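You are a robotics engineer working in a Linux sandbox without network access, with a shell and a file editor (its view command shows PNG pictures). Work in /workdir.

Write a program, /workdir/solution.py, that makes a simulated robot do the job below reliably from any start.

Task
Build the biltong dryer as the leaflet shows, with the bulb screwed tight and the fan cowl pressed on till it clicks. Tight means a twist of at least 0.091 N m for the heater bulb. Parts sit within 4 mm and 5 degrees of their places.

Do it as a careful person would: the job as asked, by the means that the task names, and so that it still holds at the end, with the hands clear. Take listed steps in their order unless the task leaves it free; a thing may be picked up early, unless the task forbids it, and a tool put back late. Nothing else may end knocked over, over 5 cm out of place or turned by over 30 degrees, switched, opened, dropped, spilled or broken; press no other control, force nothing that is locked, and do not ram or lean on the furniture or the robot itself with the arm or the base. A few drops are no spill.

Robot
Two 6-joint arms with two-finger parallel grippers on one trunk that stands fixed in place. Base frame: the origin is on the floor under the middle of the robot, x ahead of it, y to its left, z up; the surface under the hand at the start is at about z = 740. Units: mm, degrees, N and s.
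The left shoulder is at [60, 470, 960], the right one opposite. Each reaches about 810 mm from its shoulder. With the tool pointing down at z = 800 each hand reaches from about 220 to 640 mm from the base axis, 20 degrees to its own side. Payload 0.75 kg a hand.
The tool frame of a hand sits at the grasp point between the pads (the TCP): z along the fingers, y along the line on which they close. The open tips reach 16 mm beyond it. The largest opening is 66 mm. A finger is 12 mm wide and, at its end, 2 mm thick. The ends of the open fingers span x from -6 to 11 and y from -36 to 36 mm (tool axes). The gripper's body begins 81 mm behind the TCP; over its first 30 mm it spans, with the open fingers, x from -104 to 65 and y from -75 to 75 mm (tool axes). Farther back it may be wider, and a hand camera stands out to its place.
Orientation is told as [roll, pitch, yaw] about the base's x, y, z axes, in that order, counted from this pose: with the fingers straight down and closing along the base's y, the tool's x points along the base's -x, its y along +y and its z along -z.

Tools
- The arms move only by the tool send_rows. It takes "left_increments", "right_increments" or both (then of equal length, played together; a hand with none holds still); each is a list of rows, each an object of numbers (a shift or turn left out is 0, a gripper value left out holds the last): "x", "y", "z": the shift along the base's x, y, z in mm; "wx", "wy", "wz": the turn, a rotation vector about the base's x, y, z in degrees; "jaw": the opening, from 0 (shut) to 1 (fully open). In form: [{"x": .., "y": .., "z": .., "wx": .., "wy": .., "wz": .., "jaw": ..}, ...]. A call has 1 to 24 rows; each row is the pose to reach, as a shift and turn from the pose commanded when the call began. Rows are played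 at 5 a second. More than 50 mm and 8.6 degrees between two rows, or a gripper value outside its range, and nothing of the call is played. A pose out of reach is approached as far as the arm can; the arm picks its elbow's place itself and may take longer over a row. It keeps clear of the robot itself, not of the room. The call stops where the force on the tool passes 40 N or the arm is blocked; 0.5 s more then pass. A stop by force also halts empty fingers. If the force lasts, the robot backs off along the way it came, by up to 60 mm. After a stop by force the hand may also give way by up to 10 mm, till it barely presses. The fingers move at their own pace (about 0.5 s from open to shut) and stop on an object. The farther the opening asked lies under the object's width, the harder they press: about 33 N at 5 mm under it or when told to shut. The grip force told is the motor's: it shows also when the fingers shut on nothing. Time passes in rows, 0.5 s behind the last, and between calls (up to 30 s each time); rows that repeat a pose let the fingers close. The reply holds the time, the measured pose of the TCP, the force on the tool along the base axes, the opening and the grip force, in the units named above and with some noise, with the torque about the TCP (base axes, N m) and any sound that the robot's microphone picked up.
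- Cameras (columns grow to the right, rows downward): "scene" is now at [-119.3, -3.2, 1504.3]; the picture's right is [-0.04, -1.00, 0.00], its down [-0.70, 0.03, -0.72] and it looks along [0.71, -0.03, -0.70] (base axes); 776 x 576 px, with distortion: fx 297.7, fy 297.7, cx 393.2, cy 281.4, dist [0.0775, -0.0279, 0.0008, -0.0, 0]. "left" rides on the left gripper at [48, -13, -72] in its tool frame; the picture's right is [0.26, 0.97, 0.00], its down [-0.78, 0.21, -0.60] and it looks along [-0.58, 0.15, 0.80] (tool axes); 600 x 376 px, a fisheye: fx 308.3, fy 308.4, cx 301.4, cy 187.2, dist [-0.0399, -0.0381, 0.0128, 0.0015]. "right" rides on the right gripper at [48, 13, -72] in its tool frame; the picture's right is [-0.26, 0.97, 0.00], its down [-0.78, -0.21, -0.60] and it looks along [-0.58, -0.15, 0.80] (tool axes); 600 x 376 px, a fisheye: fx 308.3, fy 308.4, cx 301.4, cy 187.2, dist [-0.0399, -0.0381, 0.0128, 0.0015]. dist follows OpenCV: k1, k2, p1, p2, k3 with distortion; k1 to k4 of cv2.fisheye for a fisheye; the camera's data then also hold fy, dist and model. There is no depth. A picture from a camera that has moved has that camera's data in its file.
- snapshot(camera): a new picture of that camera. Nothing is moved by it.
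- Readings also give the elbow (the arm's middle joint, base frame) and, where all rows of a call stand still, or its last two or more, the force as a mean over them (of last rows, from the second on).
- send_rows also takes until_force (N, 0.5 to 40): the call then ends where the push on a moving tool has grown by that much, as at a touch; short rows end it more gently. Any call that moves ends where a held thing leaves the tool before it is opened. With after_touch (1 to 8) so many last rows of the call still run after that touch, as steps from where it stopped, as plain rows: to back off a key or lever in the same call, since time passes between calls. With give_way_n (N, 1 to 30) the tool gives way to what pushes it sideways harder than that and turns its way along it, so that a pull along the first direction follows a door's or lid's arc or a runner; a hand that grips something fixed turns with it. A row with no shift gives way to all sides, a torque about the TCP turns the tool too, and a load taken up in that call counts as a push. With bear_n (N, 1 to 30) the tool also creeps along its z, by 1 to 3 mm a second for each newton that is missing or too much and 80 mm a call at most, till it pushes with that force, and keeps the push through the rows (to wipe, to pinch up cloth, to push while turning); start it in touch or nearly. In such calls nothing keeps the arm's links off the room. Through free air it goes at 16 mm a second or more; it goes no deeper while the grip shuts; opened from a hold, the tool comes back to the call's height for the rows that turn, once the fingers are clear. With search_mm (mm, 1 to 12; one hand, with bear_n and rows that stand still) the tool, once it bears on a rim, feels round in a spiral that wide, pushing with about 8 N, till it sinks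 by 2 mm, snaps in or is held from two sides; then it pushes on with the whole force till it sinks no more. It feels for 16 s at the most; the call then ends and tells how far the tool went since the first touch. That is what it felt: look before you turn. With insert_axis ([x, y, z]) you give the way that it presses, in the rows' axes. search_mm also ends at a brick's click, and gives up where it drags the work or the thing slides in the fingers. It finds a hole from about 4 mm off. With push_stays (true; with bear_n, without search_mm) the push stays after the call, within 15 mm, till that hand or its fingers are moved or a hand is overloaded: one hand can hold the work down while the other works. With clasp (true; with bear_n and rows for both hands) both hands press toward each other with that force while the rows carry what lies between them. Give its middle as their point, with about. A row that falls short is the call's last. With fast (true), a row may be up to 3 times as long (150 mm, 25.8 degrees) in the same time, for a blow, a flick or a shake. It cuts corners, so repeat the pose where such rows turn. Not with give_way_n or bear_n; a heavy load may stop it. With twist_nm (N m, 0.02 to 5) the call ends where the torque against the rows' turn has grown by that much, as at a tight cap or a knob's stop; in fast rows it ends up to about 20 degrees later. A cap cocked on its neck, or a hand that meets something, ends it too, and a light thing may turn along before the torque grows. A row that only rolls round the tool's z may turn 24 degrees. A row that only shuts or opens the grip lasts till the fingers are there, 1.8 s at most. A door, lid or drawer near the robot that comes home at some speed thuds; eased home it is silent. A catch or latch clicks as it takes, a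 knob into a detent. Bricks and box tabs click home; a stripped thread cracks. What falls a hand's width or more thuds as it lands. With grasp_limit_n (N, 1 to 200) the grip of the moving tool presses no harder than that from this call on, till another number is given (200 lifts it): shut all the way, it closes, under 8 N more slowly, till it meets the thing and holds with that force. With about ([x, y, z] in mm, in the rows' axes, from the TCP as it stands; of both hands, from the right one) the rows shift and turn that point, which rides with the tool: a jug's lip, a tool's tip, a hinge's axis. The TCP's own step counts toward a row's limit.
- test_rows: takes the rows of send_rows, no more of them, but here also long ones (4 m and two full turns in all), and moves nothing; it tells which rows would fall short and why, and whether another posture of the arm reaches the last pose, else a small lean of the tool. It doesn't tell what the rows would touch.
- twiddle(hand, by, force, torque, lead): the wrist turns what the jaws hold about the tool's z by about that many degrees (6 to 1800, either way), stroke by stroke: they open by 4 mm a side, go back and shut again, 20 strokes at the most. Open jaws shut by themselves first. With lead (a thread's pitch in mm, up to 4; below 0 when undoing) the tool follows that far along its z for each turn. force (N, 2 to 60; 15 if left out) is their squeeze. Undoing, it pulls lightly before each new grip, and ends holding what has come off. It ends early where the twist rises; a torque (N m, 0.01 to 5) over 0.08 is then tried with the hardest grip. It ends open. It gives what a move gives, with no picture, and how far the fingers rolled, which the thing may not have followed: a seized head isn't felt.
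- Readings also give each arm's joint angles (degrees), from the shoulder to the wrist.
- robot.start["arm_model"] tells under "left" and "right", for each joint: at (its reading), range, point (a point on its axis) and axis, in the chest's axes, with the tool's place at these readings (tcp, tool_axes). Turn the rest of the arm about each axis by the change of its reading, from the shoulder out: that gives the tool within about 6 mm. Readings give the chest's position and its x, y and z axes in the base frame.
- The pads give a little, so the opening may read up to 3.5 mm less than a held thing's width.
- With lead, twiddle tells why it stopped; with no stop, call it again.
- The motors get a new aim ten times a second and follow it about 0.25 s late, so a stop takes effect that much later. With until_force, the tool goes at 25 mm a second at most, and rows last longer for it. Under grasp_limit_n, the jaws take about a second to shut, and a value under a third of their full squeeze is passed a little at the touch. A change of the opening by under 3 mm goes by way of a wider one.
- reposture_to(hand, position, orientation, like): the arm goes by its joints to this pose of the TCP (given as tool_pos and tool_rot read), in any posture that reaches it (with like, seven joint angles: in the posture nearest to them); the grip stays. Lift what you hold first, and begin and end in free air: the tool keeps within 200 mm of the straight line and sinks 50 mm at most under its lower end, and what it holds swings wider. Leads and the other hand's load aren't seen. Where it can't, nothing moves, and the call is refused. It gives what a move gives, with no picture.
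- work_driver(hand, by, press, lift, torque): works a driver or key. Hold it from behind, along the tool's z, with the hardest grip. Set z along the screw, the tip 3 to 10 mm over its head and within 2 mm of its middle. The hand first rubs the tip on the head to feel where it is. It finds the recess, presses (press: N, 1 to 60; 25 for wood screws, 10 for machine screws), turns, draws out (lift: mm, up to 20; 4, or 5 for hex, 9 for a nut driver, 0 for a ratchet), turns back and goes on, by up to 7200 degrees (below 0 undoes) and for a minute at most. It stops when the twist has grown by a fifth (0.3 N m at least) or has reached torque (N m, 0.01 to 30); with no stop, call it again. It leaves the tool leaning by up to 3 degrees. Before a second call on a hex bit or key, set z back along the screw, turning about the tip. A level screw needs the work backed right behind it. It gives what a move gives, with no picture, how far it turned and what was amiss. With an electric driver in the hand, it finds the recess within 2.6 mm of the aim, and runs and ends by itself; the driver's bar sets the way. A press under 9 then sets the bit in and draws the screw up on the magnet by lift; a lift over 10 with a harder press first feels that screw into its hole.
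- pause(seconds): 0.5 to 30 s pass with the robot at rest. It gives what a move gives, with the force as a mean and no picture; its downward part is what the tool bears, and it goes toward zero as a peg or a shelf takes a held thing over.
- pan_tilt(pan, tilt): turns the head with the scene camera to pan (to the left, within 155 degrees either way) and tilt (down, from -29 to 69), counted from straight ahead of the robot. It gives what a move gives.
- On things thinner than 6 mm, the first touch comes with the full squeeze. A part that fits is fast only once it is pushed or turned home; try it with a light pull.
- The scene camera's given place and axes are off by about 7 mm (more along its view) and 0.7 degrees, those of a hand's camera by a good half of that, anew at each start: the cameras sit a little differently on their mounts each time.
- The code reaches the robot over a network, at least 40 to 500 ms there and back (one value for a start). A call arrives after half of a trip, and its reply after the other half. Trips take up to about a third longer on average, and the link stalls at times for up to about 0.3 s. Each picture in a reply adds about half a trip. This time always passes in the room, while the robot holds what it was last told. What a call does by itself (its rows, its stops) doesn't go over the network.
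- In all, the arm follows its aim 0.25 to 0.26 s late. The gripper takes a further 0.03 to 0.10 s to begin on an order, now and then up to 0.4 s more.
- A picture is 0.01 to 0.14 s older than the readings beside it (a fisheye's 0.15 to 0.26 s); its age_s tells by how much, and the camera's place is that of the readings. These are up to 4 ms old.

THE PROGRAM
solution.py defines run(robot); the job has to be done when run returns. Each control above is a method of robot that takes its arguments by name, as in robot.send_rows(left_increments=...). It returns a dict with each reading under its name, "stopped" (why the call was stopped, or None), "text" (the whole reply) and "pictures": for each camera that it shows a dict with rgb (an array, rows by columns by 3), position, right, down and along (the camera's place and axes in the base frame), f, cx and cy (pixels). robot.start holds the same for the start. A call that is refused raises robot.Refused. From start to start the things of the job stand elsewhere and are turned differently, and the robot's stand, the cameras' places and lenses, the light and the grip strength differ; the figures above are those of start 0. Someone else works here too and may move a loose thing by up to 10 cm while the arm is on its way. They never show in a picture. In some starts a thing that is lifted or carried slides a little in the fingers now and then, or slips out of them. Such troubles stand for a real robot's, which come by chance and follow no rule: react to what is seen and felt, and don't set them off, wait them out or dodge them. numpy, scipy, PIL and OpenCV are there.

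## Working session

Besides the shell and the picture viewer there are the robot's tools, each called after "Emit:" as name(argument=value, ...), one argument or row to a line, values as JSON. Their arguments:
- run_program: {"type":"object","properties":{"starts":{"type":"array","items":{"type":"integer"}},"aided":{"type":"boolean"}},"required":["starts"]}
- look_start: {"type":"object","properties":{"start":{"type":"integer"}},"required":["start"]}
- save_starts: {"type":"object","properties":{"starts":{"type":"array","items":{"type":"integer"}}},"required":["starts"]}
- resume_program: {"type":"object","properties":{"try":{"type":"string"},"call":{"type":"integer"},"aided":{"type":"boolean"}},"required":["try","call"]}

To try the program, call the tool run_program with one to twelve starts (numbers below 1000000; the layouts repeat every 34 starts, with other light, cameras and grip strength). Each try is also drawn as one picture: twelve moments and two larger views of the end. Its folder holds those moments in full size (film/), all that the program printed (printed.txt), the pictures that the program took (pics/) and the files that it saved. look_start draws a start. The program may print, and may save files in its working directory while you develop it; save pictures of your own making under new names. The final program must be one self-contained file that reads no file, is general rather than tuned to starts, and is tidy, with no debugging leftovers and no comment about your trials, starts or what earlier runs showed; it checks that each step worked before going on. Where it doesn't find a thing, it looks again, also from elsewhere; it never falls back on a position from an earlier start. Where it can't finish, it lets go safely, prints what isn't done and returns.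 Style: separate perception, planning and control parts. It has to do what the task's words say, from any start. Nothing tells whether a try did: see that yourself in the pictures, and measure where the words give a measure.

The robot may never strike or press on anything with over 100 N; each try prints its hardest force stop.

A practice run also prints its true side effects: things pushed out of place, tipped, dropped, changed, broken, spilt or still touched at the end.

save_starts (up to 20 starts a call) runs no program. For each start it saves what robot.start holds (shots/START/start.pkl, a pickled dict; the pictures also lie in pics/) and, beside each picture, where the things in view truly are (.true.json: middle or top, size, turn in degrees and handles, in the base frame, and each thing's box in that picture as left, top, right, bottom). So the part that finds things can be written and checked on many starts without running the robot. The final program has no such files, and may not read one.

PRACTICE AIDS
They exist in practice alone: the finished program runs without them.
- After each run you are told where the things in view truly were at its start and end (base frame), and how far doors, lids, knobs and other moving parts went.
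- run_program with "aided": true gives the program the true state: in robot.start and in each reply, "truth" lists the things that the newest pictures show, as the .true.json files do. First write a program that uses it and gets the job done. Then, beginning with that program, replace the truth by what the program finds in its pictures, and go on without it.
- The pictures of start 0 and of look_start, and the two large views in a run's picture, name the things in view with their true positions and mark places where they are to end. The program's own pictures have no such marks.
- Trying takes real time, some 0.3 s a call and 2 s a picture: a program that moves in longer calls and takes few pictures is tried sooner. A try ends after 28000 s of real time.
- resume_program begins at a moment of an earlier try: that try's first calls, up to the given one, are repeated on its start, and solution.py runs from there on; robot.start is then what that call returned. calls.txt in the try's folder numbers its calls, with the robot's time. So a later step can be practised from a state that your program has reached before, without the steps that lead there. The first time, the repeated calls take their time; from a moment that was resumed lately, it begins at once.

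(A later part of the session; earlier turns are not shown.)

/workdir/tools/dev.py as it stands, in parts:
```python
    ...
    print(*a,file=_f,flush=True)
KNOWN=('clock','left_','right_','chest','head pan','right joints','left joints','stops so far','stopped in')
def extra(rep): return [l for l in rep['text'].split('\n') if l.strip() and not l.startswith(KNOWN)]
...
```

```bash
cd /workdir; grep -E "INJECT|REFOUND|TRUTH|^TAKE post|^CHECK |INSERTED" runs/041_start10[678]/log.txt | sed 's/runs.041_start//; s/.log.txt//' | cut -c1-100 | uniq | head -70
```

```text
106:TAKE post [ 546.3 -366.8  844.9] yaw 80.9 lean 0.1 [] right tilt 75 roll 0
106:INJECT post [ 547.5 -364.1  893.6] yaw -8.7 lean 0.9 []
106:REFOUND post stand [ 560.3 -277.7  755.9] yaw 81.1 lean 0.1 [0.7  0.55]
106:  TRUTH None
106:REFOUND post [644.  -50.3 744.2] yaw 56.9 lean 82.3 [0.87 0.49]
106:  TRUTH [634.0, -49.0, 750.0] yaw 172.0 tilt 90
106:CHECK post [174.9 -82.1 -97.2 -82.2   7.2 -12.8]
106:TAKE post [ 564.9 -247.9  844.8] yaw 81.1 lean 0.1 [] right tilt 37 roll 0
106:INJECT post [457.7 -78.7 960. ] yaw 5.9 lean 4.6 []
106:REFOUND post stand [ 560.9 -277.8  756. ] yaw 81.1 lean 0.1 [0.7  0.66]
106:  TRUTH None
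106:REFOUND post [ 554.2 -306.5  844.6] yaw 79.6 lean 1.0 [0.74 0.49]
106:  TRUTH [550.0, -308.0, 845.0] yaw -99.0 tilt 0
106:CHECK post [  86.7 -338.9    3.1    0.3    0.9  -10. ]
106:TAKE post [ 574.8 -188.8  844.8] yaw 81.1 lean 0.1 [] right tilt 45 roll 0
106:INJECT post [ 579.1 -184.7  896.1] yaw -99.4 lean 0.9 []
106:REFOUND post stand [ 560.6 -277.8  756. ] yaw 81.0 lean 0.1 [0.7  0.63]
106:  TRUTH None
106:REFOUND post [638.4 -56.  753.4] yaw -34.7 lean 86.8 [0.74 0.47]
106:  TRUTH [634.0, -49.0, 750.0] yaw 172.0 tilt 90
106:CHECK post [169.3 -87.8 -88.  -94.    6.2 -24.9]
106:TAKE post [ 553.8 -306.5  844.6] yaw 79.5 lean 1.0 [0.74 0.49] right tilt 45 roll 0
106:TAKE post [ 555.5 -308.6  871.8] yaw -5.8 lean 2.7 [0.74 0.49] right tilt 45 roll -1
106:TAKE post [ 555.5 -307.9  873.2] yaw -5.2 lean 2.8 [0.74 0.49] right tilt 45 roll -1
106:TAKE post [ 555.5 -307.4  872.6] yaw -5.4 lean 2.7 [0.74 0.49] right tilt 45 roll -1
106:TAKE post [ 555.8 -307.5  872.3] yaw -5.6 lean 2.8 [0.74 0.49] right tilt 45 roll -1
106:TAKE post [ 556.  -309.6  871.5] yaw -5.6 lean 2.9 [0.74 0.49] right tilt 45 roll -1
106:TAKE post [ 556.3 -308.5  872.1] yaw -5.6 lean 2.7 [0.74 0.49] right tilt 45 roll -1
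107:TAKE post [ 561.6 -139.   844.9] yaw -77.6 lean 0.1 [] right tilt 45 roll 0
107:INJECT post [ 562.9 -135.2  894.2] yaw -78.3 lean 0.8 []
107:INSERTED [ 0.5  4.   0.6  0.5 -0.  -0.1]
107:CHECK post [-0.  -0.9  0.2 -0.1 -0.   0.1]
107:TAKE post [548.7 -80.4 844.9] yaw -77.6 lean 0.1 [] left tilt 67 roll 0
107:INJECT post [550.7 -81.6 894.1] yaw 13.5 lean 0.7 []
107:INSERTED [ 1.1 -2.1 -0.2 -0.1 -0.2 -0.1]
107:CHECK post [ 1.4  0.5  0.3  0.2 -0.2 -0. ]
107:TAKE post [ 587.4 -256.2  845. ] yaw -77.6 lean 0.1 [] right tilt 29 roll 0
107:INJECT post [260.6  89.2 887.3] yaw -4.7 lean 0.1 []
107:REFOUND post stand [ 568.5 -168.5  755.9] yaw -77.7 lean 0.0 [0.7 0.5]
107:  TRUTH None
107:REFOUND post [251.   10.7 769.4] yaw -43.7 lean 81.5 [0.31 0.74]
107:  TRUTH [254.0, -14.0, 768.0] yaw -5.0 tilt 101
107:CHECK post [ -3.7 -74.5 -72.  -81.4   7.    8.6]
107:TAKE post [251.   10.7 769.4] yaw -43.7 lean 81.5 [0.31 0.74] left tilt 82 roll -10
107:INSERTED [ 2.8 -1.6  0.7 -0.1 -0.4  0.4]
107:CHECK post [ 0.  -0.1  0.1  0.3 -0.2  0.1]
107:TAKE post [ 574.8 -197.8  844.8] yaw -77.7 lean 0.0 [] right tilt 29 roll 0
107:INJECT post [ 576.9 -194.3  893.7] yaw -78.1 lean 0.7 []
107:REFOUND post stand [ 568.1 -168.1  756. ] yaw -77.6 lean 0.0 [0.7  0.74]
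107:  TRUTH None
107:REFOUND post [268.  195.3 841.6] yaw -92.6 lean 0.8 [0.55 0.73]
107:  TRUTH [273.0, 193.0, 843.0] yaw -5.0 tilt 0
107:CHECK post [-0.8  0.4  0.1  0.6  0.3  2. ]
107:TAKE post [268.  195.3 841.6] yaw -92.6 lean 0.8 [0.55 0.73] left tilt 7 roll 0
107:INSERTED [ 1.3 -1.2 -0.4  0.1 -0.3  0.3]
107:CHECK post [-0.  -0.1 -0.4  0.1  0.2  0.1]
107:INJECT mesh panel [ 265.2  138.5 1041.8] yaw 85.4 lean 0.3 []
107:REFOUND panel rack [540.1 407.7 764.1] yaw -66.0 lean 0.1 [0.7  0.56]
107:  TRUTH None
107:REFOUND panel rack [540.2 407.2 764.1] yaw -65.9 lean 0.1 [0.7  0.64]
107:  TRUTH None
107:REFOUND mesh panel [518.5 397.6 838.3] yaw -66.5 lean 1.5 [0.7  0.91]
107:  TRUTH [528.0, 395.0, 837.0] yaw -66.0 tilt 0
107:CHECK mesh panel [-276.8   52.6  -14.8    1.5    0.4   28.1]
108:TAKE post [ 578.4 -151.6  844.8] yaw -77.7 lean 0.1 [] right tilt 45 roll 0
108:INJECT post [ 576.1 -150.2  844.7] yaw 10.9 lean 0.1 []
108:REFOUND post stand [ 584.9 -180.8  756. ] yaw -77.7 lean 0.2 [0.7  0.49]
108:  TRUTH None
108:REFOUND post [ 497.4 -172.2  780. ] yaw -78.8 lean 85.6 [0.61 0.7 ]
108:  TRUTH [487.0, -176.0, 778.0] yaw -78.0 tilt 97
```

View /workdir/runs/041_start108/film.png

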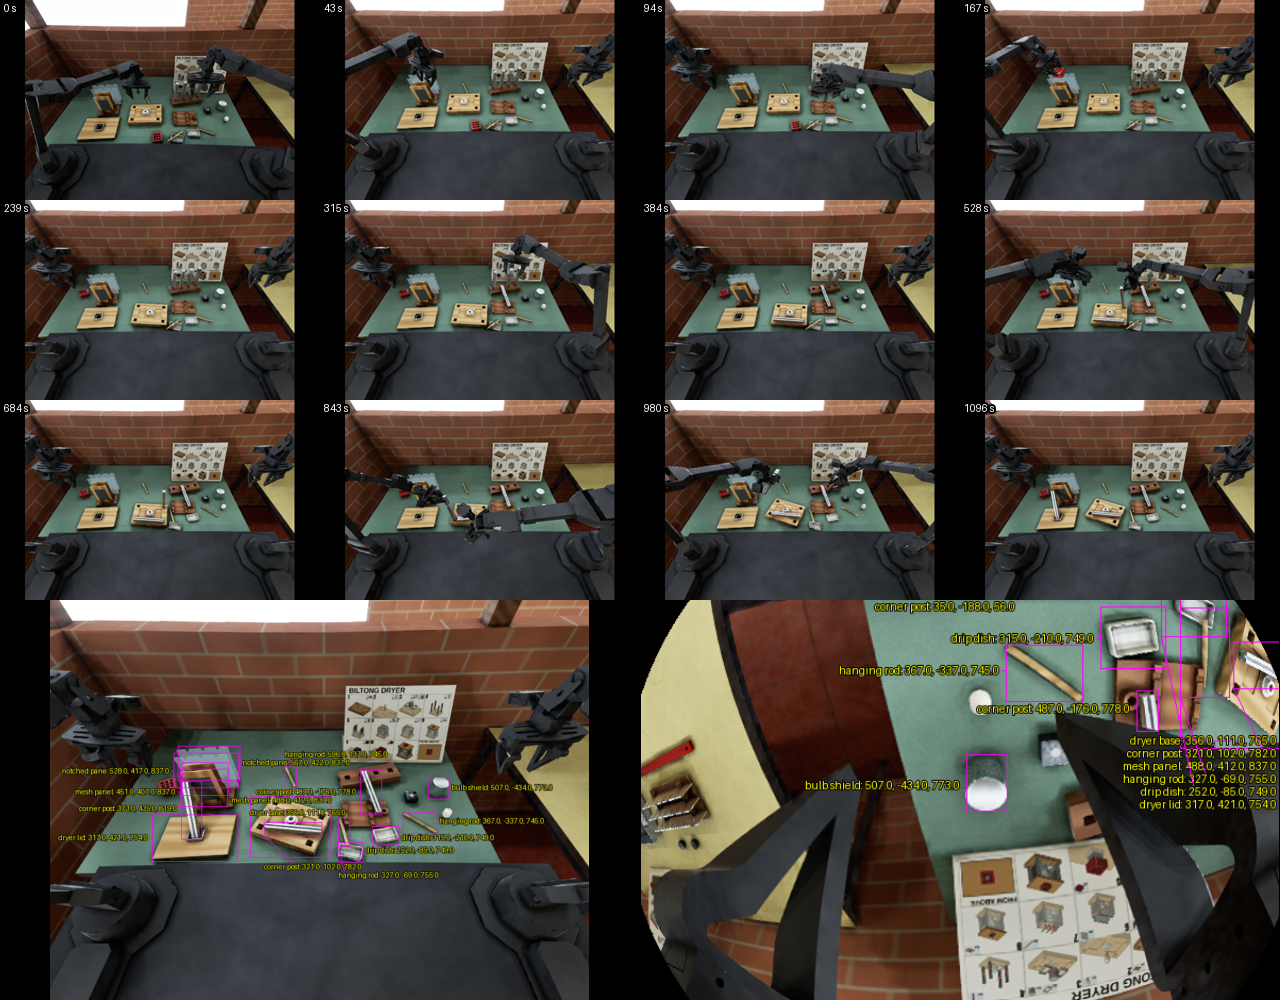

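```bash
cd /workdir; awk '/^TAKE base/{p=1} /CHECKPOINT.*base/{p=0} p' runs/041_start102/log.txt | grep -v snapshot | sed -E 's/cpu[0-9.]+ t[0-9.]+ //; s/F \[[^]]*\]//; s/stopped in//' | grep -vE "send . [23] |settled" | cut -c1-130 | head -48
```

```text
TAKE base [494.8  10.8 763.8] yaw 91.9 lean 0.0 [0.73 0.96] left tilt 45 roll 0
#75 send l 15 [488.1, 182.8, 958.2]  gap 65.8   
#76 send l 14 [481.4, 49.3, 808.4]  gap 65.8   
  refine base:0.89(216) (0.9 -0.6 1.2 0.2 0 0.1)
#79 send l 12 [486.3, 13.6, 782.6]  gap 58.0   
#85 send l 14 [439.0, 18.3, 779.4]  gap 45.1   
  refine base:0.76(161) (-0.1 0.8 -1.2 0.8 -0.2 3)
#87 send l 20 [384.5, 28.7, 788.6]  gap 28.8   row 15 (left hand): the held thing left the tool; CM 
TROUBLE the base slipped out of the fingers
#90 repo l 0 [385.5, 28.5, 788.2]  gap 36.7   
#91 send l 10 [391.0, 51.0, 807.6]  gap 36.7   
#93 send l 13 [386.0, 273.1, 990.8]  gap 66.0   
#94 send l 13 [305.5, 448.4, 1073.3]  gap 66.0   
#96 send l 15 [391.1, 215.3, 1015.1]  gap 66.0   
#97 send l 15 [311.9, 33.4, 898.1]  gap 66.0   
#99 send l 23 [450.7, 75.5, 992.0]  gap 66.0   
#101 send l 15 [425.8, 332.8, 1074.9]  gap 66.0   
#102 send l 15 [304.9, 445.8, 1074.8]  gap 66.0   
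REFOUND base [393.9  23.2 763.7] yaw 92.7 lean 0.0 [0.9  0.95]
  TRUTH [394.0, 23.0, 765.0] yaw -88.0 tilt 0
TAKE base [393.9  23.2 763.7] yaw 92.7 lean 0.0 [0.9  0.95] left tilt 14 roll 0
#103 send l 15 [426.9, 207.3, 958.5]  gap 66.0   
#104 send l 14 [386.3, 30.8, 828.7]  gap 66.0   
  refine base:0.94(190) (0.8 -1.6 0.5 0.3 -0.1 0.1)
#107 send l 12 [391.1, 20.1, 789.8]  gap 59.3   
#110 send l 9 [377.5, 21.2, 797.3]  gap 29.5   row 6 (left hand): the held thing left the tool; CM 
TROUBLE the base slipped out of the fingers
#113 repo l 0 [378.0, 21.2, 797.2]  gap 37.2   
#114 send l 10 [377.0, 29.0, 825.6]  gap 37.2   
#116 send l 14 [407.7, 297.1, 1005.0]  gap 66.0   
#117 send l 14 [304.9, 447.2, 1073.1]  gap 66.0   
#119 send l 15 [372.6, 234.7, 1031.7]  gap 66.0   
#120 send l 14 [305.0, 84.1, 943.3]  gap 66.0   
#122 send l 22 [373.0, 182.3, 928.9]  gap 66.0   
#124 send l 21 [304.7, 446.0, 1074.9]  gap 66.0   
REFOUND base [381.8  22.3 763.8] yaw 88.4 lean 0.0 [0.89 0.95]
  TRUTH [382.0, 23.0, 765.0] yaw -92.0 tilt 0
TAKE base [381.8  22.3 763.8] yaw 88.4 lean 0.0 [0.89 0.95] left tilt 14 roll 0
#125 send l 13 [424.7, 207.4, 960.1]  gap 66.0   
#126 send l 13 [375.6, 23.9, 832.1]  gap 66.0   
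  refine base:0.91(227) (0.6 0.3 -0.2 0.1 -0.1 0)
#129 send l 12 [380.3, 14.7, 792.6]  gap 58.1   
#132 send l 14 [399.4, 0.4, 793.4]  gap 44.0   
  refine base:0.35(217) (-3.3 3.3 -1.2 0 0.2 -3.2)
#136 send l 12 [393.7, 7.6, 833.4]  gap 52.3   
  refine base:0.93(243) (0.1 0 0 0 0 -9.1)
TAKE base [399.2  11.  763.7] yaw 91.3 lean 0.1 [0.89 0.95] left tilt 22 roll 0
#139 send l 16 [388.3, 5.8, 894.9]  gap 66.1   
```

```bash
cd /workdir; wc -l src/*; cat src/7_job.py | head -c 29000
```

```text
   217 src/1_geometry.py
   182 src/2_kit.py
   317 src/3_vision.py
   276 src/4_finding.py
   689 src/5_planning.py
   180 src/6_control.py
   563 src/7_job.py
  2424 total


# ======================================================================================
# The job
# ======================================================================================

LARGE_KINDS = (BASE, LID, STAND, LEAFLET, RACK, TRAY)
SMALL_KINDS = (COWL, DISH, DISH, SHIELD, FAN, BULB, ROD, ROD, ROD)
TIGHT, BULB_HOME = 0.14, 31.3


class Workshop:
    """The robot and what it knows of the table."""

    def __init__(self, robot):
        self.robot = robot
        self.arms = {hand: Arm(robot, hand) for hand in HANDS}
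        for arm, twin in itertools.permutations(self.arms.values()):
            arm.twin = twin
        self.eyes = Eyes(robot, self.arms)
        self.things, self.table = [PLATFORM], None

    def all(self, *kinds):
        return [thing for thing in self.things if thing.kind in kinds]

    def all_but(self, *things):
        return [thing for thing in self.things if thing not in things]

    def lacks(self, kind):
        return len(self.all(kind)) < (LARGE_KINDS + SMALL_KINDS).count(kind)

    def space(self, arm, gap=None, more=()):
        load = arm.load and Thing(arm.load.kind, arm.hold)
        return Space(arm.hand, self.all_but(arm.load) + arm.twin.pieces() + list(more), gap or arm.gap, load)

    def travel(self, arm, joints):
        arm.follow(self.space(arm).path(arm.joints, joints))

    def park(self, arm):
        posture = parking_posture(arm.hand)
        if way_length(arm.joints, posture) > 40:
            self.travel(arm, posture)

    def wake(self):
        for hand, arm in self.arms.items():
            find_mount(arm.calibration, self.eyes.develop(hand, self.robot.start["pictures"][hand]), WIDEST_GAP)
            arm.lose_command()
        for arm in sorted(self.arms.values(), key=lambda arm: -abs(arm.tool[1, 3])):
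            if arm.tool[2, 3] < 1030:
                arm.follow([arm.joints, arm.joints - [0, (1040 - arm.tool[2, 3]) / 6, 0, 0, 0, 0]])
            self.park(arm)
        self.robot.pan_tilt(pan=0, tilt=50)

    def discover(self, kinds, pictures):
        """Enters those of the lacking things that the pictures show. Returns them in groups that move as one."""
        groups = []
        for kind in filter(self.lacks, kinds):
            group = new_group(kind)
            spread = ON_ANYTHING if kind in SMALL_KINDS else ROUGHLY if kind is LEAFLET else ON_TABLE
            if spot(group, pictures, self.things, WORK_AREA, spread, (0, 14) if kind in SMALL_KINDS else (0,)):
                self.things += group
                groups.append(group)
        return groups

    def survey(self):
        """Finds everything on the table, and with it the errors of the arms and cameras."""
        overview = self.eyes.take("scene")
        given, self.table = overview.pose, find_table(overview)
        pictures, slack, landmarks = [overview], [Freedom([overview], overview.pose, (5, 5, 9, 0.5, 0.5, 0.5))], []

        def add_landmarks():
            landmarks.extend(Freedom(group, group[0].pose, ON_TABLE)
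                             for group in self.discover(LARGE_KINDS, pictures) if group[0].kind is not LEAFLET)

        add_landmarks()
        adjust(pictures, [], landmarks, slack, (3, 2))
        tour = Tour(self.table, WORK_AREA)
        for hand, arm in self.arms.items():
            for lowest, margin in ((1040, 75), (1020, 70), (980, 60), (900, 50), (880, 45), (880, 45)):
                if self.go_to_view(arm, tour, self.all(BASE, LID, TRAY, STAND), lowest, margin):
                    picture = self.eyes.take(hand)
                    pictures.append(picture)
                    register(picture, arm.calibration, [thing for group in landmarks for thing in group.members])
                    slack.append(Freedom([picture], picture.pose, UNSTEADY))
            self.park(arm)
            add_landmarks()
        adjust(pictures, [arm.calibration for arm in self.arms.values()], landmarks, slack, (12, 8, 5, 3, 2))
        self.eyes.head_error = inv(given) @ overview.pose
        self.discover(SMALL_KINDS * 2, pictures)
        self.look_for(*LARGE_KINDS, *SMALL_KINDS)

    def go_to_view(self, arm, tour, landmarks=(), lowest=880, margin=45):
        """Takes a hand to its next view, high up while a tall thing is yet to be found. Returns whether it got there."""
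        if any(map(self.lacks, (STAND, RACK, LEAFLET))):
            lowest = 1040
        for _ in range(3):
            with contextlib.suppress(Trouble):
                self.travel(arm, tour.next_view(self.space(arm), arm.calibration.mount, landmarks, lowest, margin))
                return True
        return False

    def views(self, area, height, rounds):
        """Yields more and more pictures of an area, from the head and from the hands that are free."""
        tour = Tour(self.table, area, height)
        free = sorted((arm for arm in self.arms.values() if not arm.load),
                      key=lambda arm: norm(area.mean(0) - SHOULDER[arm.hand][:2]))
        for arm in free:
            self.park(arm)
        pictures = [self.eyes.take("scene")]
        for arm in itertools.islice(itertools.cycle(free), rounds):
            pictures += [self.eyes.take(arm.hand) for _ in range(2) if self.go_to_view(arm, tour)]
            self.park(arm)
            yield pictures

    def look_for(self, *kinds):
        """Looks the table over again if a thing of these kinds is lacking."""
        if any(map(self.lacks, kinds)):
            for pictures in self.views(WORK_AREA, TABLE_Z + 20, 4):
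                self.discover(kinds, pictures)
                if not any(map(self.lacks, kinds)):
                    break

    def find_again(self, group, places=()):
        """Looks for things that move as one: near their last known pose, near their places, then all over the table."""
        thing, scene = group[0], self.all_but(*group)
        spread, floors = (ON_ANYTHING, (0, 14, 31)) if thing.kind in PLACES else (ON_TABLE, (0,))
        searches = [(around(thing.middle, 130), thing.middle[2], 2)]
        for place in places[:1]:
            floors += (place[2, 3] - TABLE_Z + 6,)
            searches.append((around(place[:3, 3], 160), place[2, 3] + thing.kind.height, 2))
        for area, height, rounds in searches + [(WORK_AREA, TABLE_Z + 20, 4)]:
            for pictures in self.views(area, height, rounds):
                if spot(group, pictures, scene, area, spread, floors, [thing.pose, *places]):
                    return
        raise Trouble(f"the {thing.kind.name} is nowhere to be seen", thing)

    def open_wide(self, arm):
        if self.space(arm, WIDEST_GAP).clearance(arm.joints) > 4:
            arm.set_gap(WIDEST_GAP)

    def take(self, thing, grip):
        """Looks at a thing from close by and grips it. Returns the arm."""
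        arm, gap = self.arms[grip.hand], min(grip.width + OPEN_TO_TAKE, WIDEST_GAP)
        if arm.load or arm.twin.load:
            raise Trouble("a hand is still full")
        GRIPS[thing.kind].tried[arm.hand].append(thing.pose @ grip.pose)
        self.park(arm.twin)
        above = joints_for(arm.hand, thing.pose @ grip.pose @ move(z=-grip.back_off))
        if self.space(arm).clearance(above) < 8:
            arm.set_gap(gap)
        self.travel(arm, above)
        if not refine([thing], [self.eyes.take(arm.hand)], self.things, NUDGED):
            raise Trouble(f"the {thing.kind.name} isn't where it was", thing)
        planned = thing.pose
        arm.set_gap(gap)
        arm.glide(planned @ grip.pose)
        arm.settle(planned @ grip.pose, tolerance=COARSE)
        arm.grip(thing, grip.width)
        slide = difference(arm.hold @ grip.pose @ PINCH, PINCH) * [1, 0, 1, 0, 1, 0]
        arm.hold = displaced(PINCH, slide) @ inv(grip.held @ PINCH)
        arm.refuge, thing.pose = planned @ grip.pose @ inv(grip.held), arm.tool @ arm.hold
        return arm

    def fetch(self, thing, grip):
        """Takes a thing and lifts it. Returns the arm."""
        arm = self.take(thing, grip)
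        arm.glide(move(z=GRIPS[thing.kind].lift) @ arm.tool, 50)
        return arm

    def bring(self, arm, pose):
        self.travel(arm, joints_for(arm.hand, pose @ inv(arm.hold)))

    def leave(self, arm, back_off):
        arm.release()
        for way in (arm.tool @ move(z=-back_off), move(z=back_off) @ arm.tool):
            with contextlib.suppress(Trouble):
                arm.glide(way)
                break
        self.open_wide(arm)

    def put_down(self, arm, goal, back_off):
        thing = arm.load
        self.bring(arm, move(z=GRIPS[thing.kind].lift) @ goal)
        picture = self.eyes.take(arm.hand)
        find_in_hand(thing, arm.tool @ PINCH, picture, self.things)
        fit([picture], [thing], [Freedom([thing], arm.tool @ PINCH, IN_HAND)], self.things, (14, 8, 5, 3, 2))
        arm.hold = inv(arm.tool) @ thing.pose
        arm.carry(move(z=[6]) @ goal, 80)
        arm.carry(move(z=[-3]) @ goal, 25)
        thing.pose = goal
        self.leave(arm, back_off)
        if not refine([thing], [self.eyes.take(arm.hand)], self.things, NUDGED):
            raise Trouble(f"the {thing.kind.name} didn't stay where it was put", thing)

    def clear_hands(self):
        """Puts back what is held, and takes both hands out of the work."""
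        for arm in sorted(self.arms.values(), key=lambda arm: (bool(arm.load), -arm.tool[2, 3])):
            for _ in range(3):
                with contextlib.suppress(Trouble):
                    if arm.load and arm.load.pose[2, 3] > arm.origin[2, 3] + 10:
                        self.put_down(arm, arm.refuge, 50)
                    elif self.space(arm).clearance(arm.joints) < 20:
                        self.leave(arm, 30)
                    self.park(arm)
                    self.open_wide(arm)
                    break


class Builder:
    """Goes through the leaflet's steps."""

    def __init__(self, shop):
        if shop.lacks(BASE):
            raise Trouble("the base is nowhere to be seen")
        self.shop, self.dryer = shop, shop.all(BASE)
        self.base, = self.dryer
        self.base_is_set = self.bulb_is_tight = False

    @property
    def cowl_has_clicked(self):
        return any(arm.heard_click for arm in self.shop.arms.values())

    def loose(self, *kinds):
        return [thing for thing in self.shop.all(*kinds) if thing not in self.dryer]

    def set_aside(self, part, base, place=None, keep_out=()):
        """Puts a part down on a free spot of the table, from where it can get on to its place."""
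        shop, others = self.shop, self.shop.all_but(part)
        goal = base @ (PLACES[part.kind][len(PLACES[part.kind]) // 2] if place is None else place)
        for look in part.kind.looks[:2]:
            transfer = resting_place(part, goal, shop.table, others, scene_before(part.kind, others, base), list(keep_out), look.attitude)
            if transfer:
                shop.put_down(shop.fetch(part, transfer.grip), transfer.goal, transfer.grip.back_off)
                return
        raise Trouble(f"the {part.kind.name} can't be taken anywhere")

    def uncover(self, part, base, keep_out=()):
        """Sets aside what lies on a part or keeps the hands from it."""
        for other in self.loose(*STEADY):
            if other is not part and lies_on(other, part):
                self.set_aside(other, base, keep_out=keep_out)
        near = sorted((other for other in self.loose(POST, *STEADY) if other is not part),
                      key=lambda other: norm((other.middle - part.middle)[:2]))[:5]
        for count in range(3):
            cost, blockers = min(((taking_cost(part, self.shop.all_but(part, *some)), some)
                                  for some in itertools.combinations(near, count)), key=lambda pair: pair[0], default=(0, ()))
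            if cost < 25:
                for other in blockers:
                    self.set_aside(other, base, keep_out=[*keep_out, Thing(ELBOW_ROOM, move(*part.middle))])
                return

    def slide_base(self, route):
        """Slides the base along a route as far as one grip holds. It is too heavy to lift, so the hand only eases it."""
        shop, base = self.shop, self.base
        grip, count = sliding_grip(route, shop.all_but(base))
        arm = shop.take(base, grip)
        for leg in legs_of(route[:count]):
            arm.carry(leg, 80)
            arm.origin = base.pose
            if not refine([base], [shop.eyes.take(arm.hand)], shop.things, NUDGED):
                raise Trouble("the base doesn't follow the hand", base)
            if np.any(np.abs(difference(base.pose, arm.origin)) > (3, 3, 2.5, 5, 5, 5)):
                break
        base.pose = flat_on_table(base.pose)
        shop.leave(arm, grip.back_off)
        if not refine([base], [shop.eyes.take(arm.hand)], shop.things, ON_TABLE):
            raise Trouble("the base isn't where it was left", base)

    def set_base(self):
        """Clears a way, and slides the base to where both hands can work on it."""
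        shop, base = self.shop, self.base
        route, in_way = base_route(base, shop.things, shop.table)
        keep_out = [Thing(BASE, pose) for pose in route[::-2]]
        for thing in in_way:
            if floor_gaps(BASE, route, [thing]).min() < 10:
                self.uncover(thing, route[-1], keep_out)
                self.set_aside(thing, route[-1], keep_out=keep_out)
        for _ in range(12):
            if len(route) > 1:
                self.slide_base(route)
                route = rest_of_route(route, base.pose)
        if len(route) > 1:
            raise Trouble("the base doesn't get to where it is slid", base)
        self.base_is_set = True

    def watch(self, arm, poses):
        """Brings the other hand's camera to where it sees the load, clear of where that is to go."""
        shop, watcher = self.shop, arm.twin
        swept = [piece for joints in joints_for(arm.hand, poses @ inv(arm.hold)) for piece in arm_pieces(arm.hand, joints, arm.gap)]
        shop.open_wide(watcher)
        shop.travel(watcher, watching_posture(shop.space(watcher, more=swept), watcher.calibration.mount, arm.load,
                                              landmarks_for(arm.load.kind, self.dryer), arm.tool[:3, 1]))

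    def sight(self, arm, place):
        """Measures how the load lies in the hand. Returns its place as this arm has to aim for it, and the pictures."""
        shop, part = self.shop, arm.load
        pictures = [shop.eyes.take(hand) for hand in (arm.twin.hand, arm.hand)][::-1]
        part.pose, standing = arm.tool @ arm.hold, self.base.pose
        find_in_hand(part, arm.tool @ PINCH, pictures[0], shop.things)
        correction, part_shown, dryer_shown = relate(part, arm.tool @ PINCH, IN_HAND, self.dryer, pictures, shop.things)
        if dryer_shown < 0.33:
            put_at(self.dryer, standing)
            raise Trouble("the dryer isn't where it was", self.base)
        if part_shown < 0.22:
            raise Trouble(f"the {part.kind.name} can't be made out in the hand")
        arm.hold = inv(correction @ arm.tool) @ part.pose
        part.pose = arm.tool @ arm.hold
        return inv(correction) @ self.base.pose @ place, pictures

    def span(self, place, pictures):
        """From the top of one post at a panel's place to that of the other."""
        goal = self.base.pose @ place
        posts = [post for post in self.dryer if post.kind is POST and abs((inv(goal) @ post.pose)[1, 3]) < 20]
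        qualities, tops = zip(*[post_top(post, pictures, self.shop.things) for post in posts])
        if min(qualities) < 0.22:
            raise Trouble("a post isn't seen in its socket", posts[np.argmin(qualities)])
        return (tops[1] - tops[0]) @ goal[:3, :2]

    def sweep(self, arm, place, goal, sides, upright):
        """Sweeps the load's leading corner home. Returns the place as last seen, and whether the load is in."""
        part, entry = arm.load, ENTRIES[arm.load.kind]
        poses = entry.poses(entry.sweep, sides)
        for _ in range(3):
            arm.carry(goal @ poses, 30, entry.push)
            if part.kind in PANELS:
                arm.settle(goal @ poses[-1], arm.hold, entry.tolerance)
            goal, pictures = self.sight(arm, place)
            caught = entry.caught(inv(goal) @ part.pose, sides)
            if part.kind in PANELS:
                caught &= np.all(np.abs(self.span(place, pictures) - upright) < (2, 5))
            if caught:
                break
            poses = PANEL_SHAKE if part.kind in PANELS else poses[-1:]
        return goal, caught

    def lower(self, arm, place, goal, sides):
        """Takes the load the rest of the way down, a panel only as far as the hand is clear. Returns whether it went."""
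        part, entry, stop = arm.load, ENTRIES[arm.load.kind], 0.0
        if part.kind in PANELS:
            stop = lowest_release(Space(arm.hand, self.dryer, arm.gap + OPEN_TO_LEAVE), goal @ inv(arm.hold))
        arm.carry(goal @ move(z=stop) @ entry.poses(entry.finish, sides), 50, 1.5)
        if part.kind in (DISH, ROD, LID, COWL):
            goal, _ = self.sight(arm, place)
        if entry.rise(inv(goal) @ part.pose) > stop + {COWL: 8, MESH: 9, PANE: 9, LID: 4.5, FAN: 5}.get(part.kind, 3):
            return False
        if part.kind in (ROD, LID, COWL):
            arm.push = 0.0
            arm.settle(goal, arm.hold, SIDEWAYS)
        return True

    def attempt(self, arm, place, sides):
        """Tries once to put the load in from above, with these sides leading. Returns whether it went in."""
        part, entry = arm.load, ENTRIES[arm.load.kind]
        goal, _ = self.sight(arm, place)
        for index, stop in enumerate(entry.poses(entry.stops, sides)):
            arm.carry([goal @ stop], 40 if index else 100)
            arm.settle(goal @ stop @ entry.lead(sides), arm.hold @ entry.lead(sides), entry.tolerance if index else COARSE)
            if not index:
                goal, pictures = self.sight(arm, place)
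                upright = self.span(place, pictures) if part.kind in PANELS else None
        try:
            goal, caught = self.sweep(arm, place, goal, sides, upright) if entry.sweep else (goal, True)
            return caught and self.lower(arm, place, goal, sides)
        except Trouble:
            if not arm.load:
                raise
            return False

    def insert(self, arm, place):
        """Puts the load into its place, beginning anew from above wherever it doesn't go in."""
        part, entry, goal = arm.load, ENTRIES[arm.load.kind], self.base.pose @ place
        self.shop.bring(arm, goal @ move(z=entry.height))
        choices = entry.best_sides(self.shop.space(arm), goal, arm.hold)
        self.watch(arm, goal @ [np.eye(4), *(entry.poses(entry.stops, sides)[0] for sides in choices)])
        for sides in itertools.islice(itertools.cycle(choices), 3):
            if self.attempt(arm, place, sides):
                return
            arm.carry([move(z=entry.height - (inv(goal) @ part.pose)[2, 3]) @ part.pose], 60)
        raise Trouble(f"the {part.kind.name} doesn't go in")

    def deliver(self, arm, place):
        """Inserts the load. Where that fails with the load still in the hand, it is watched from elsewhere."""
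        for tries_left in (2, 1, 0):
            try:
                self.insert(arm, place)
                return
            except Trouble as trouble:
                if not (arm.load and tries_left):
                    raise
                self.shop.park(arm.twin)
                if trouble.thing is self.base:
                    self.shop.find_again(self.dryer)

    def check(self, arm, part, place):
        """Looks whether a part that was let go sits in its place."""
        shop = self.shop
        pictures = [shop.eyes.take(hand) for hand in (arm.hand, arm.twin.hand)]
        part.pose = self.base.pose @ place
        _, shown, _ = relate(part, part.pose @ move(*part.kind.bounds.middle), SEATED[part.kind], self.dryer, pictures, shop.things)
        if shown < 0.25 or not self.adopt(part):
            raise Trouble(f"the {part.kind.name} doesn't sit in its place", part)

    def adopt(self, part):
        """Counts a part to the dryer if it sits in one of its places."""
        for place in self.open_places(part.kind):
            if sits_at(part, self.base.pose @ place):
                part.pose = self.base.pose @ place
                self.dryer.append(part)
        return part in self.dryer

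    def add(self, part, place):
        """Fetches a part, by way of the table if no one grip serves, and puts it in its place."""
        shop, base = self.shop, self.base
        self.uncover(part, base.pose)
        transfer = Transfer(part.kind, part.pose, base.pose @ place, shop.all_but(part))
        for most in (16 if part.kind in STEADY else 30, 40):
            if transfer.cost > most and part.kind not in PANELS:
                self.set_aside(part, base.pose, place)
                transfer = Transfer(part.kind, part.pose, base.pose @ place, shop.all_but(part))
        if not transfer.grip:
            raise Trouble(f"no grip takes the {part.kind.name} to its place")
        arm = shop.fetch(part, transfer.grip)
        self.deliver(arm, place)
        shop.leave(arm, transfer.grip.back_off)
        self.check(arm, part, place)

    def bulb_height(self, arm, bulb):
        picture = self.shop.eyes.take(arm.hand)
        if not refine(self.dryer, [picture], self.shop.things, NUDGED):
            raise Trouble("the dryer isn't where it was", self.base)
        if not refine([bulb], [picture], self.shop.things, ALONG_AXIS):
            raise Trouble("the bulb isn't in its holder", bulb)
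        return bulb.pose[2, 3] - self.base.pose[2, 3]

    def tighten(self, bulb):
        """Screws the bulb down stroke by stroke, while the other hand keeps the base from turning along."""
        shop, base = self.shop, self.base
        hand, start, hold = screwing_plan(base.pose, shop.all_but(base))
        arm = shop.arms[hand]
        holder, grip = arm.twin, inv(base.pose) @ tool_pose(hand, start)
        shop.park(holder)
        shop.travel(arm, joints_for(hand, move(z=45) @ base.pose @ grip))
        holder.set_gap(2)
        shop.travel(holder, joints_for(holder.hand, move(z=25) @ tool_pose(holder.hand, hold)))
        self.bulb_height(arm, bulb)
        holder.follow([holder.joints, hold], 60)
        stops = 0
        for _ in range(16):
            if not holder.push:
                holder.follow([holder.joints, hold], push=10)
            arm.follow([arm.joints, joints_for(hand, base.pose @ grip)], 110, 40)
            arm.settle(base.pose @ grip, tolerance=COARSE)
            arm.grip(Thing(BULB, bulb.pose), 25.6)
            stops = stops + 1 if arm.screw(np.linspace(0, STROKE / 3 if stops else STROKE, 23), TIGHT) else 0
            arm.set_gap(40)
            self.bulb_is_tight = self.bulb_height(arm, bulb) < BULB_HOME + 2.5 and stops >= 2
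            if self.bulb_is_tight:
                break
        for hand, rise in ((arm, 45), (holder, 25)):
            hand.glide(move(z=rise) @ hand.tool)
            shop.open_wide(hand)
        if not self.bulb_is_tight:
            raise Trouble("the bulb doesn't come tight")

    def snap_on(self, cowl):
        """Presses on two sides of the cowl's top till it clicks."""
        shop = self.shop
        hand, posture = pressing_plan(cowl.pose, shop.all_but(cowl))
        arm, touch = shop.arms[hand], inv(cowl.pose) @ tool_pose(hand, posture)
        shop.park(arm.twin)
        shop.travel(arm, joints_for(hand, move(z=25) @ cowl.pose @ touch))
        if not refine([cowl], [shop.eyes.take(hand)], shop.things, NUDGED):
            raise Trouble("the cowl isn't on the collar", cowl)
        arm.glide(move(z=10) @ cowl.pose @ touch, gap=45)
        arm.settle(move(z=10) @ cowl.pose @ touch, tolerance=COARSE)
        arm.glide(cowl.pose @ touch, 30)
        arm.press(cowl.pose @ touch)
        arm.glide(move(z=35) @ arm.tool)
        if not self.cowl_has_clicked:
            raise Trouble("the cowl doesn't click", cowl)

    def bring_forward(self):
        """Moves the last parts away from where the dryer's walls would shut them off."""
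        for part in self.loose(ROD, LID, FAN, COWL):
            others = self.shop.all_but(part)
            if taking_cost(part, scene_before(part.kind, others, self.base.pose)) > taking_cost(part, others) + 6:
                self.uncover(part, self.base.pose)
                self.set_aside(part, self.base.pose)

    def open_places(self, kind):
        filled = [part.middle for part in self.dryer if part.kind is kind]
        return [place for place in PLACES[kind]
                if all(norm(Thing(kind, self.base.pose @ place).middle - middle) > 20 for middle in filled)]

    def add_all(self, kind):
        while places := self.open_places(kind):
            if kind in (POST, *PANELS):
                self.bring_forward()
            self.shop.look_for({POST: STAND, MESH: RACK, PANE: RACK}.get(kind, kind))
            parts = self.loose(kind)
            if not parts:
                raise Trouble(f"a {kind.name} is nowhere to be seen")
            i, j = next_transfer(parts, self.base.pose @ places, self.shop.things)
            self.add(parts[i], places[j])

    def go_on(self):
        """Does the steps that are left, in their order."""
        if not self.base_is_set:
            self.set_base()
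        for kind in PLACES:
            self.add_all(kind)
            if kind is BULB and not self.bulb_is_tight:
                self.tighten(*self.shop.all(BULB))
        if not self.cowl_has_clicked:
            self.snap_on(*self.shop.all(COWL))

    def trace(self, thing):
        """Finds out where a thing is whose pose is in doubt."""
        shop = self.shop
        if thing is self.base:
            shop.find_again(self.dryer)
        elif thing in shop.things:
            if thing in self.dryer:
                self.dryer.remove(thing)
            for bearer in shop.all(STAND, RACK):
                held = [part for part in self.loose(POST, *PANELS) if lies_on(part, bearer)]
                if thing in held:
                    shop.find_again([bearer, *held])
            shop.find_again([thing], self.base.pose @ self.open_places(thing.kind))
            self.adopt(thing)

    def build(self):
        """Builds the dryer. After a trouble it clears the hands, looks anew and goes on, till that is of no use."""
        troubles, doubt = collections.Counter(), None
        while True:
            try:
                self.trace(doubt)
                self.go_on()
                return
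            except Trouble as trouble:
                print(f"Trouble: {trouble}")
                troubles[str(trouble), len(self.dryer)] += 1
                if max(troubles.values()) > 5 or troubles.total() > 40:
                    raise
                doubt = trouble.thing
                self.shop.clear_hands()

    def undone(self):
        missing = [f"{len(places)} x {kind.name}" for kind in PLACES if (places := self.open_places(kind))]
        return missing + ["tightening the bulb"] * (not self.bulb_is_tight) + ["the cowl's click"] * (not self.cowl_has_clicked)


def run(robot):
    shop, builder = Workshop(robot), None
    try:
        shop.wake()
        shop.survey()
        builder = Builder(shop)
        builder.build()
        print("The dryer is built.")
    except (Trouble, robot.Refused) as trouble:
        print(f"Stopped, as {trouble}. Not done:", ", ".join(builder.undone()) if builder else "the whole build")
    shop.clear_hands()
```

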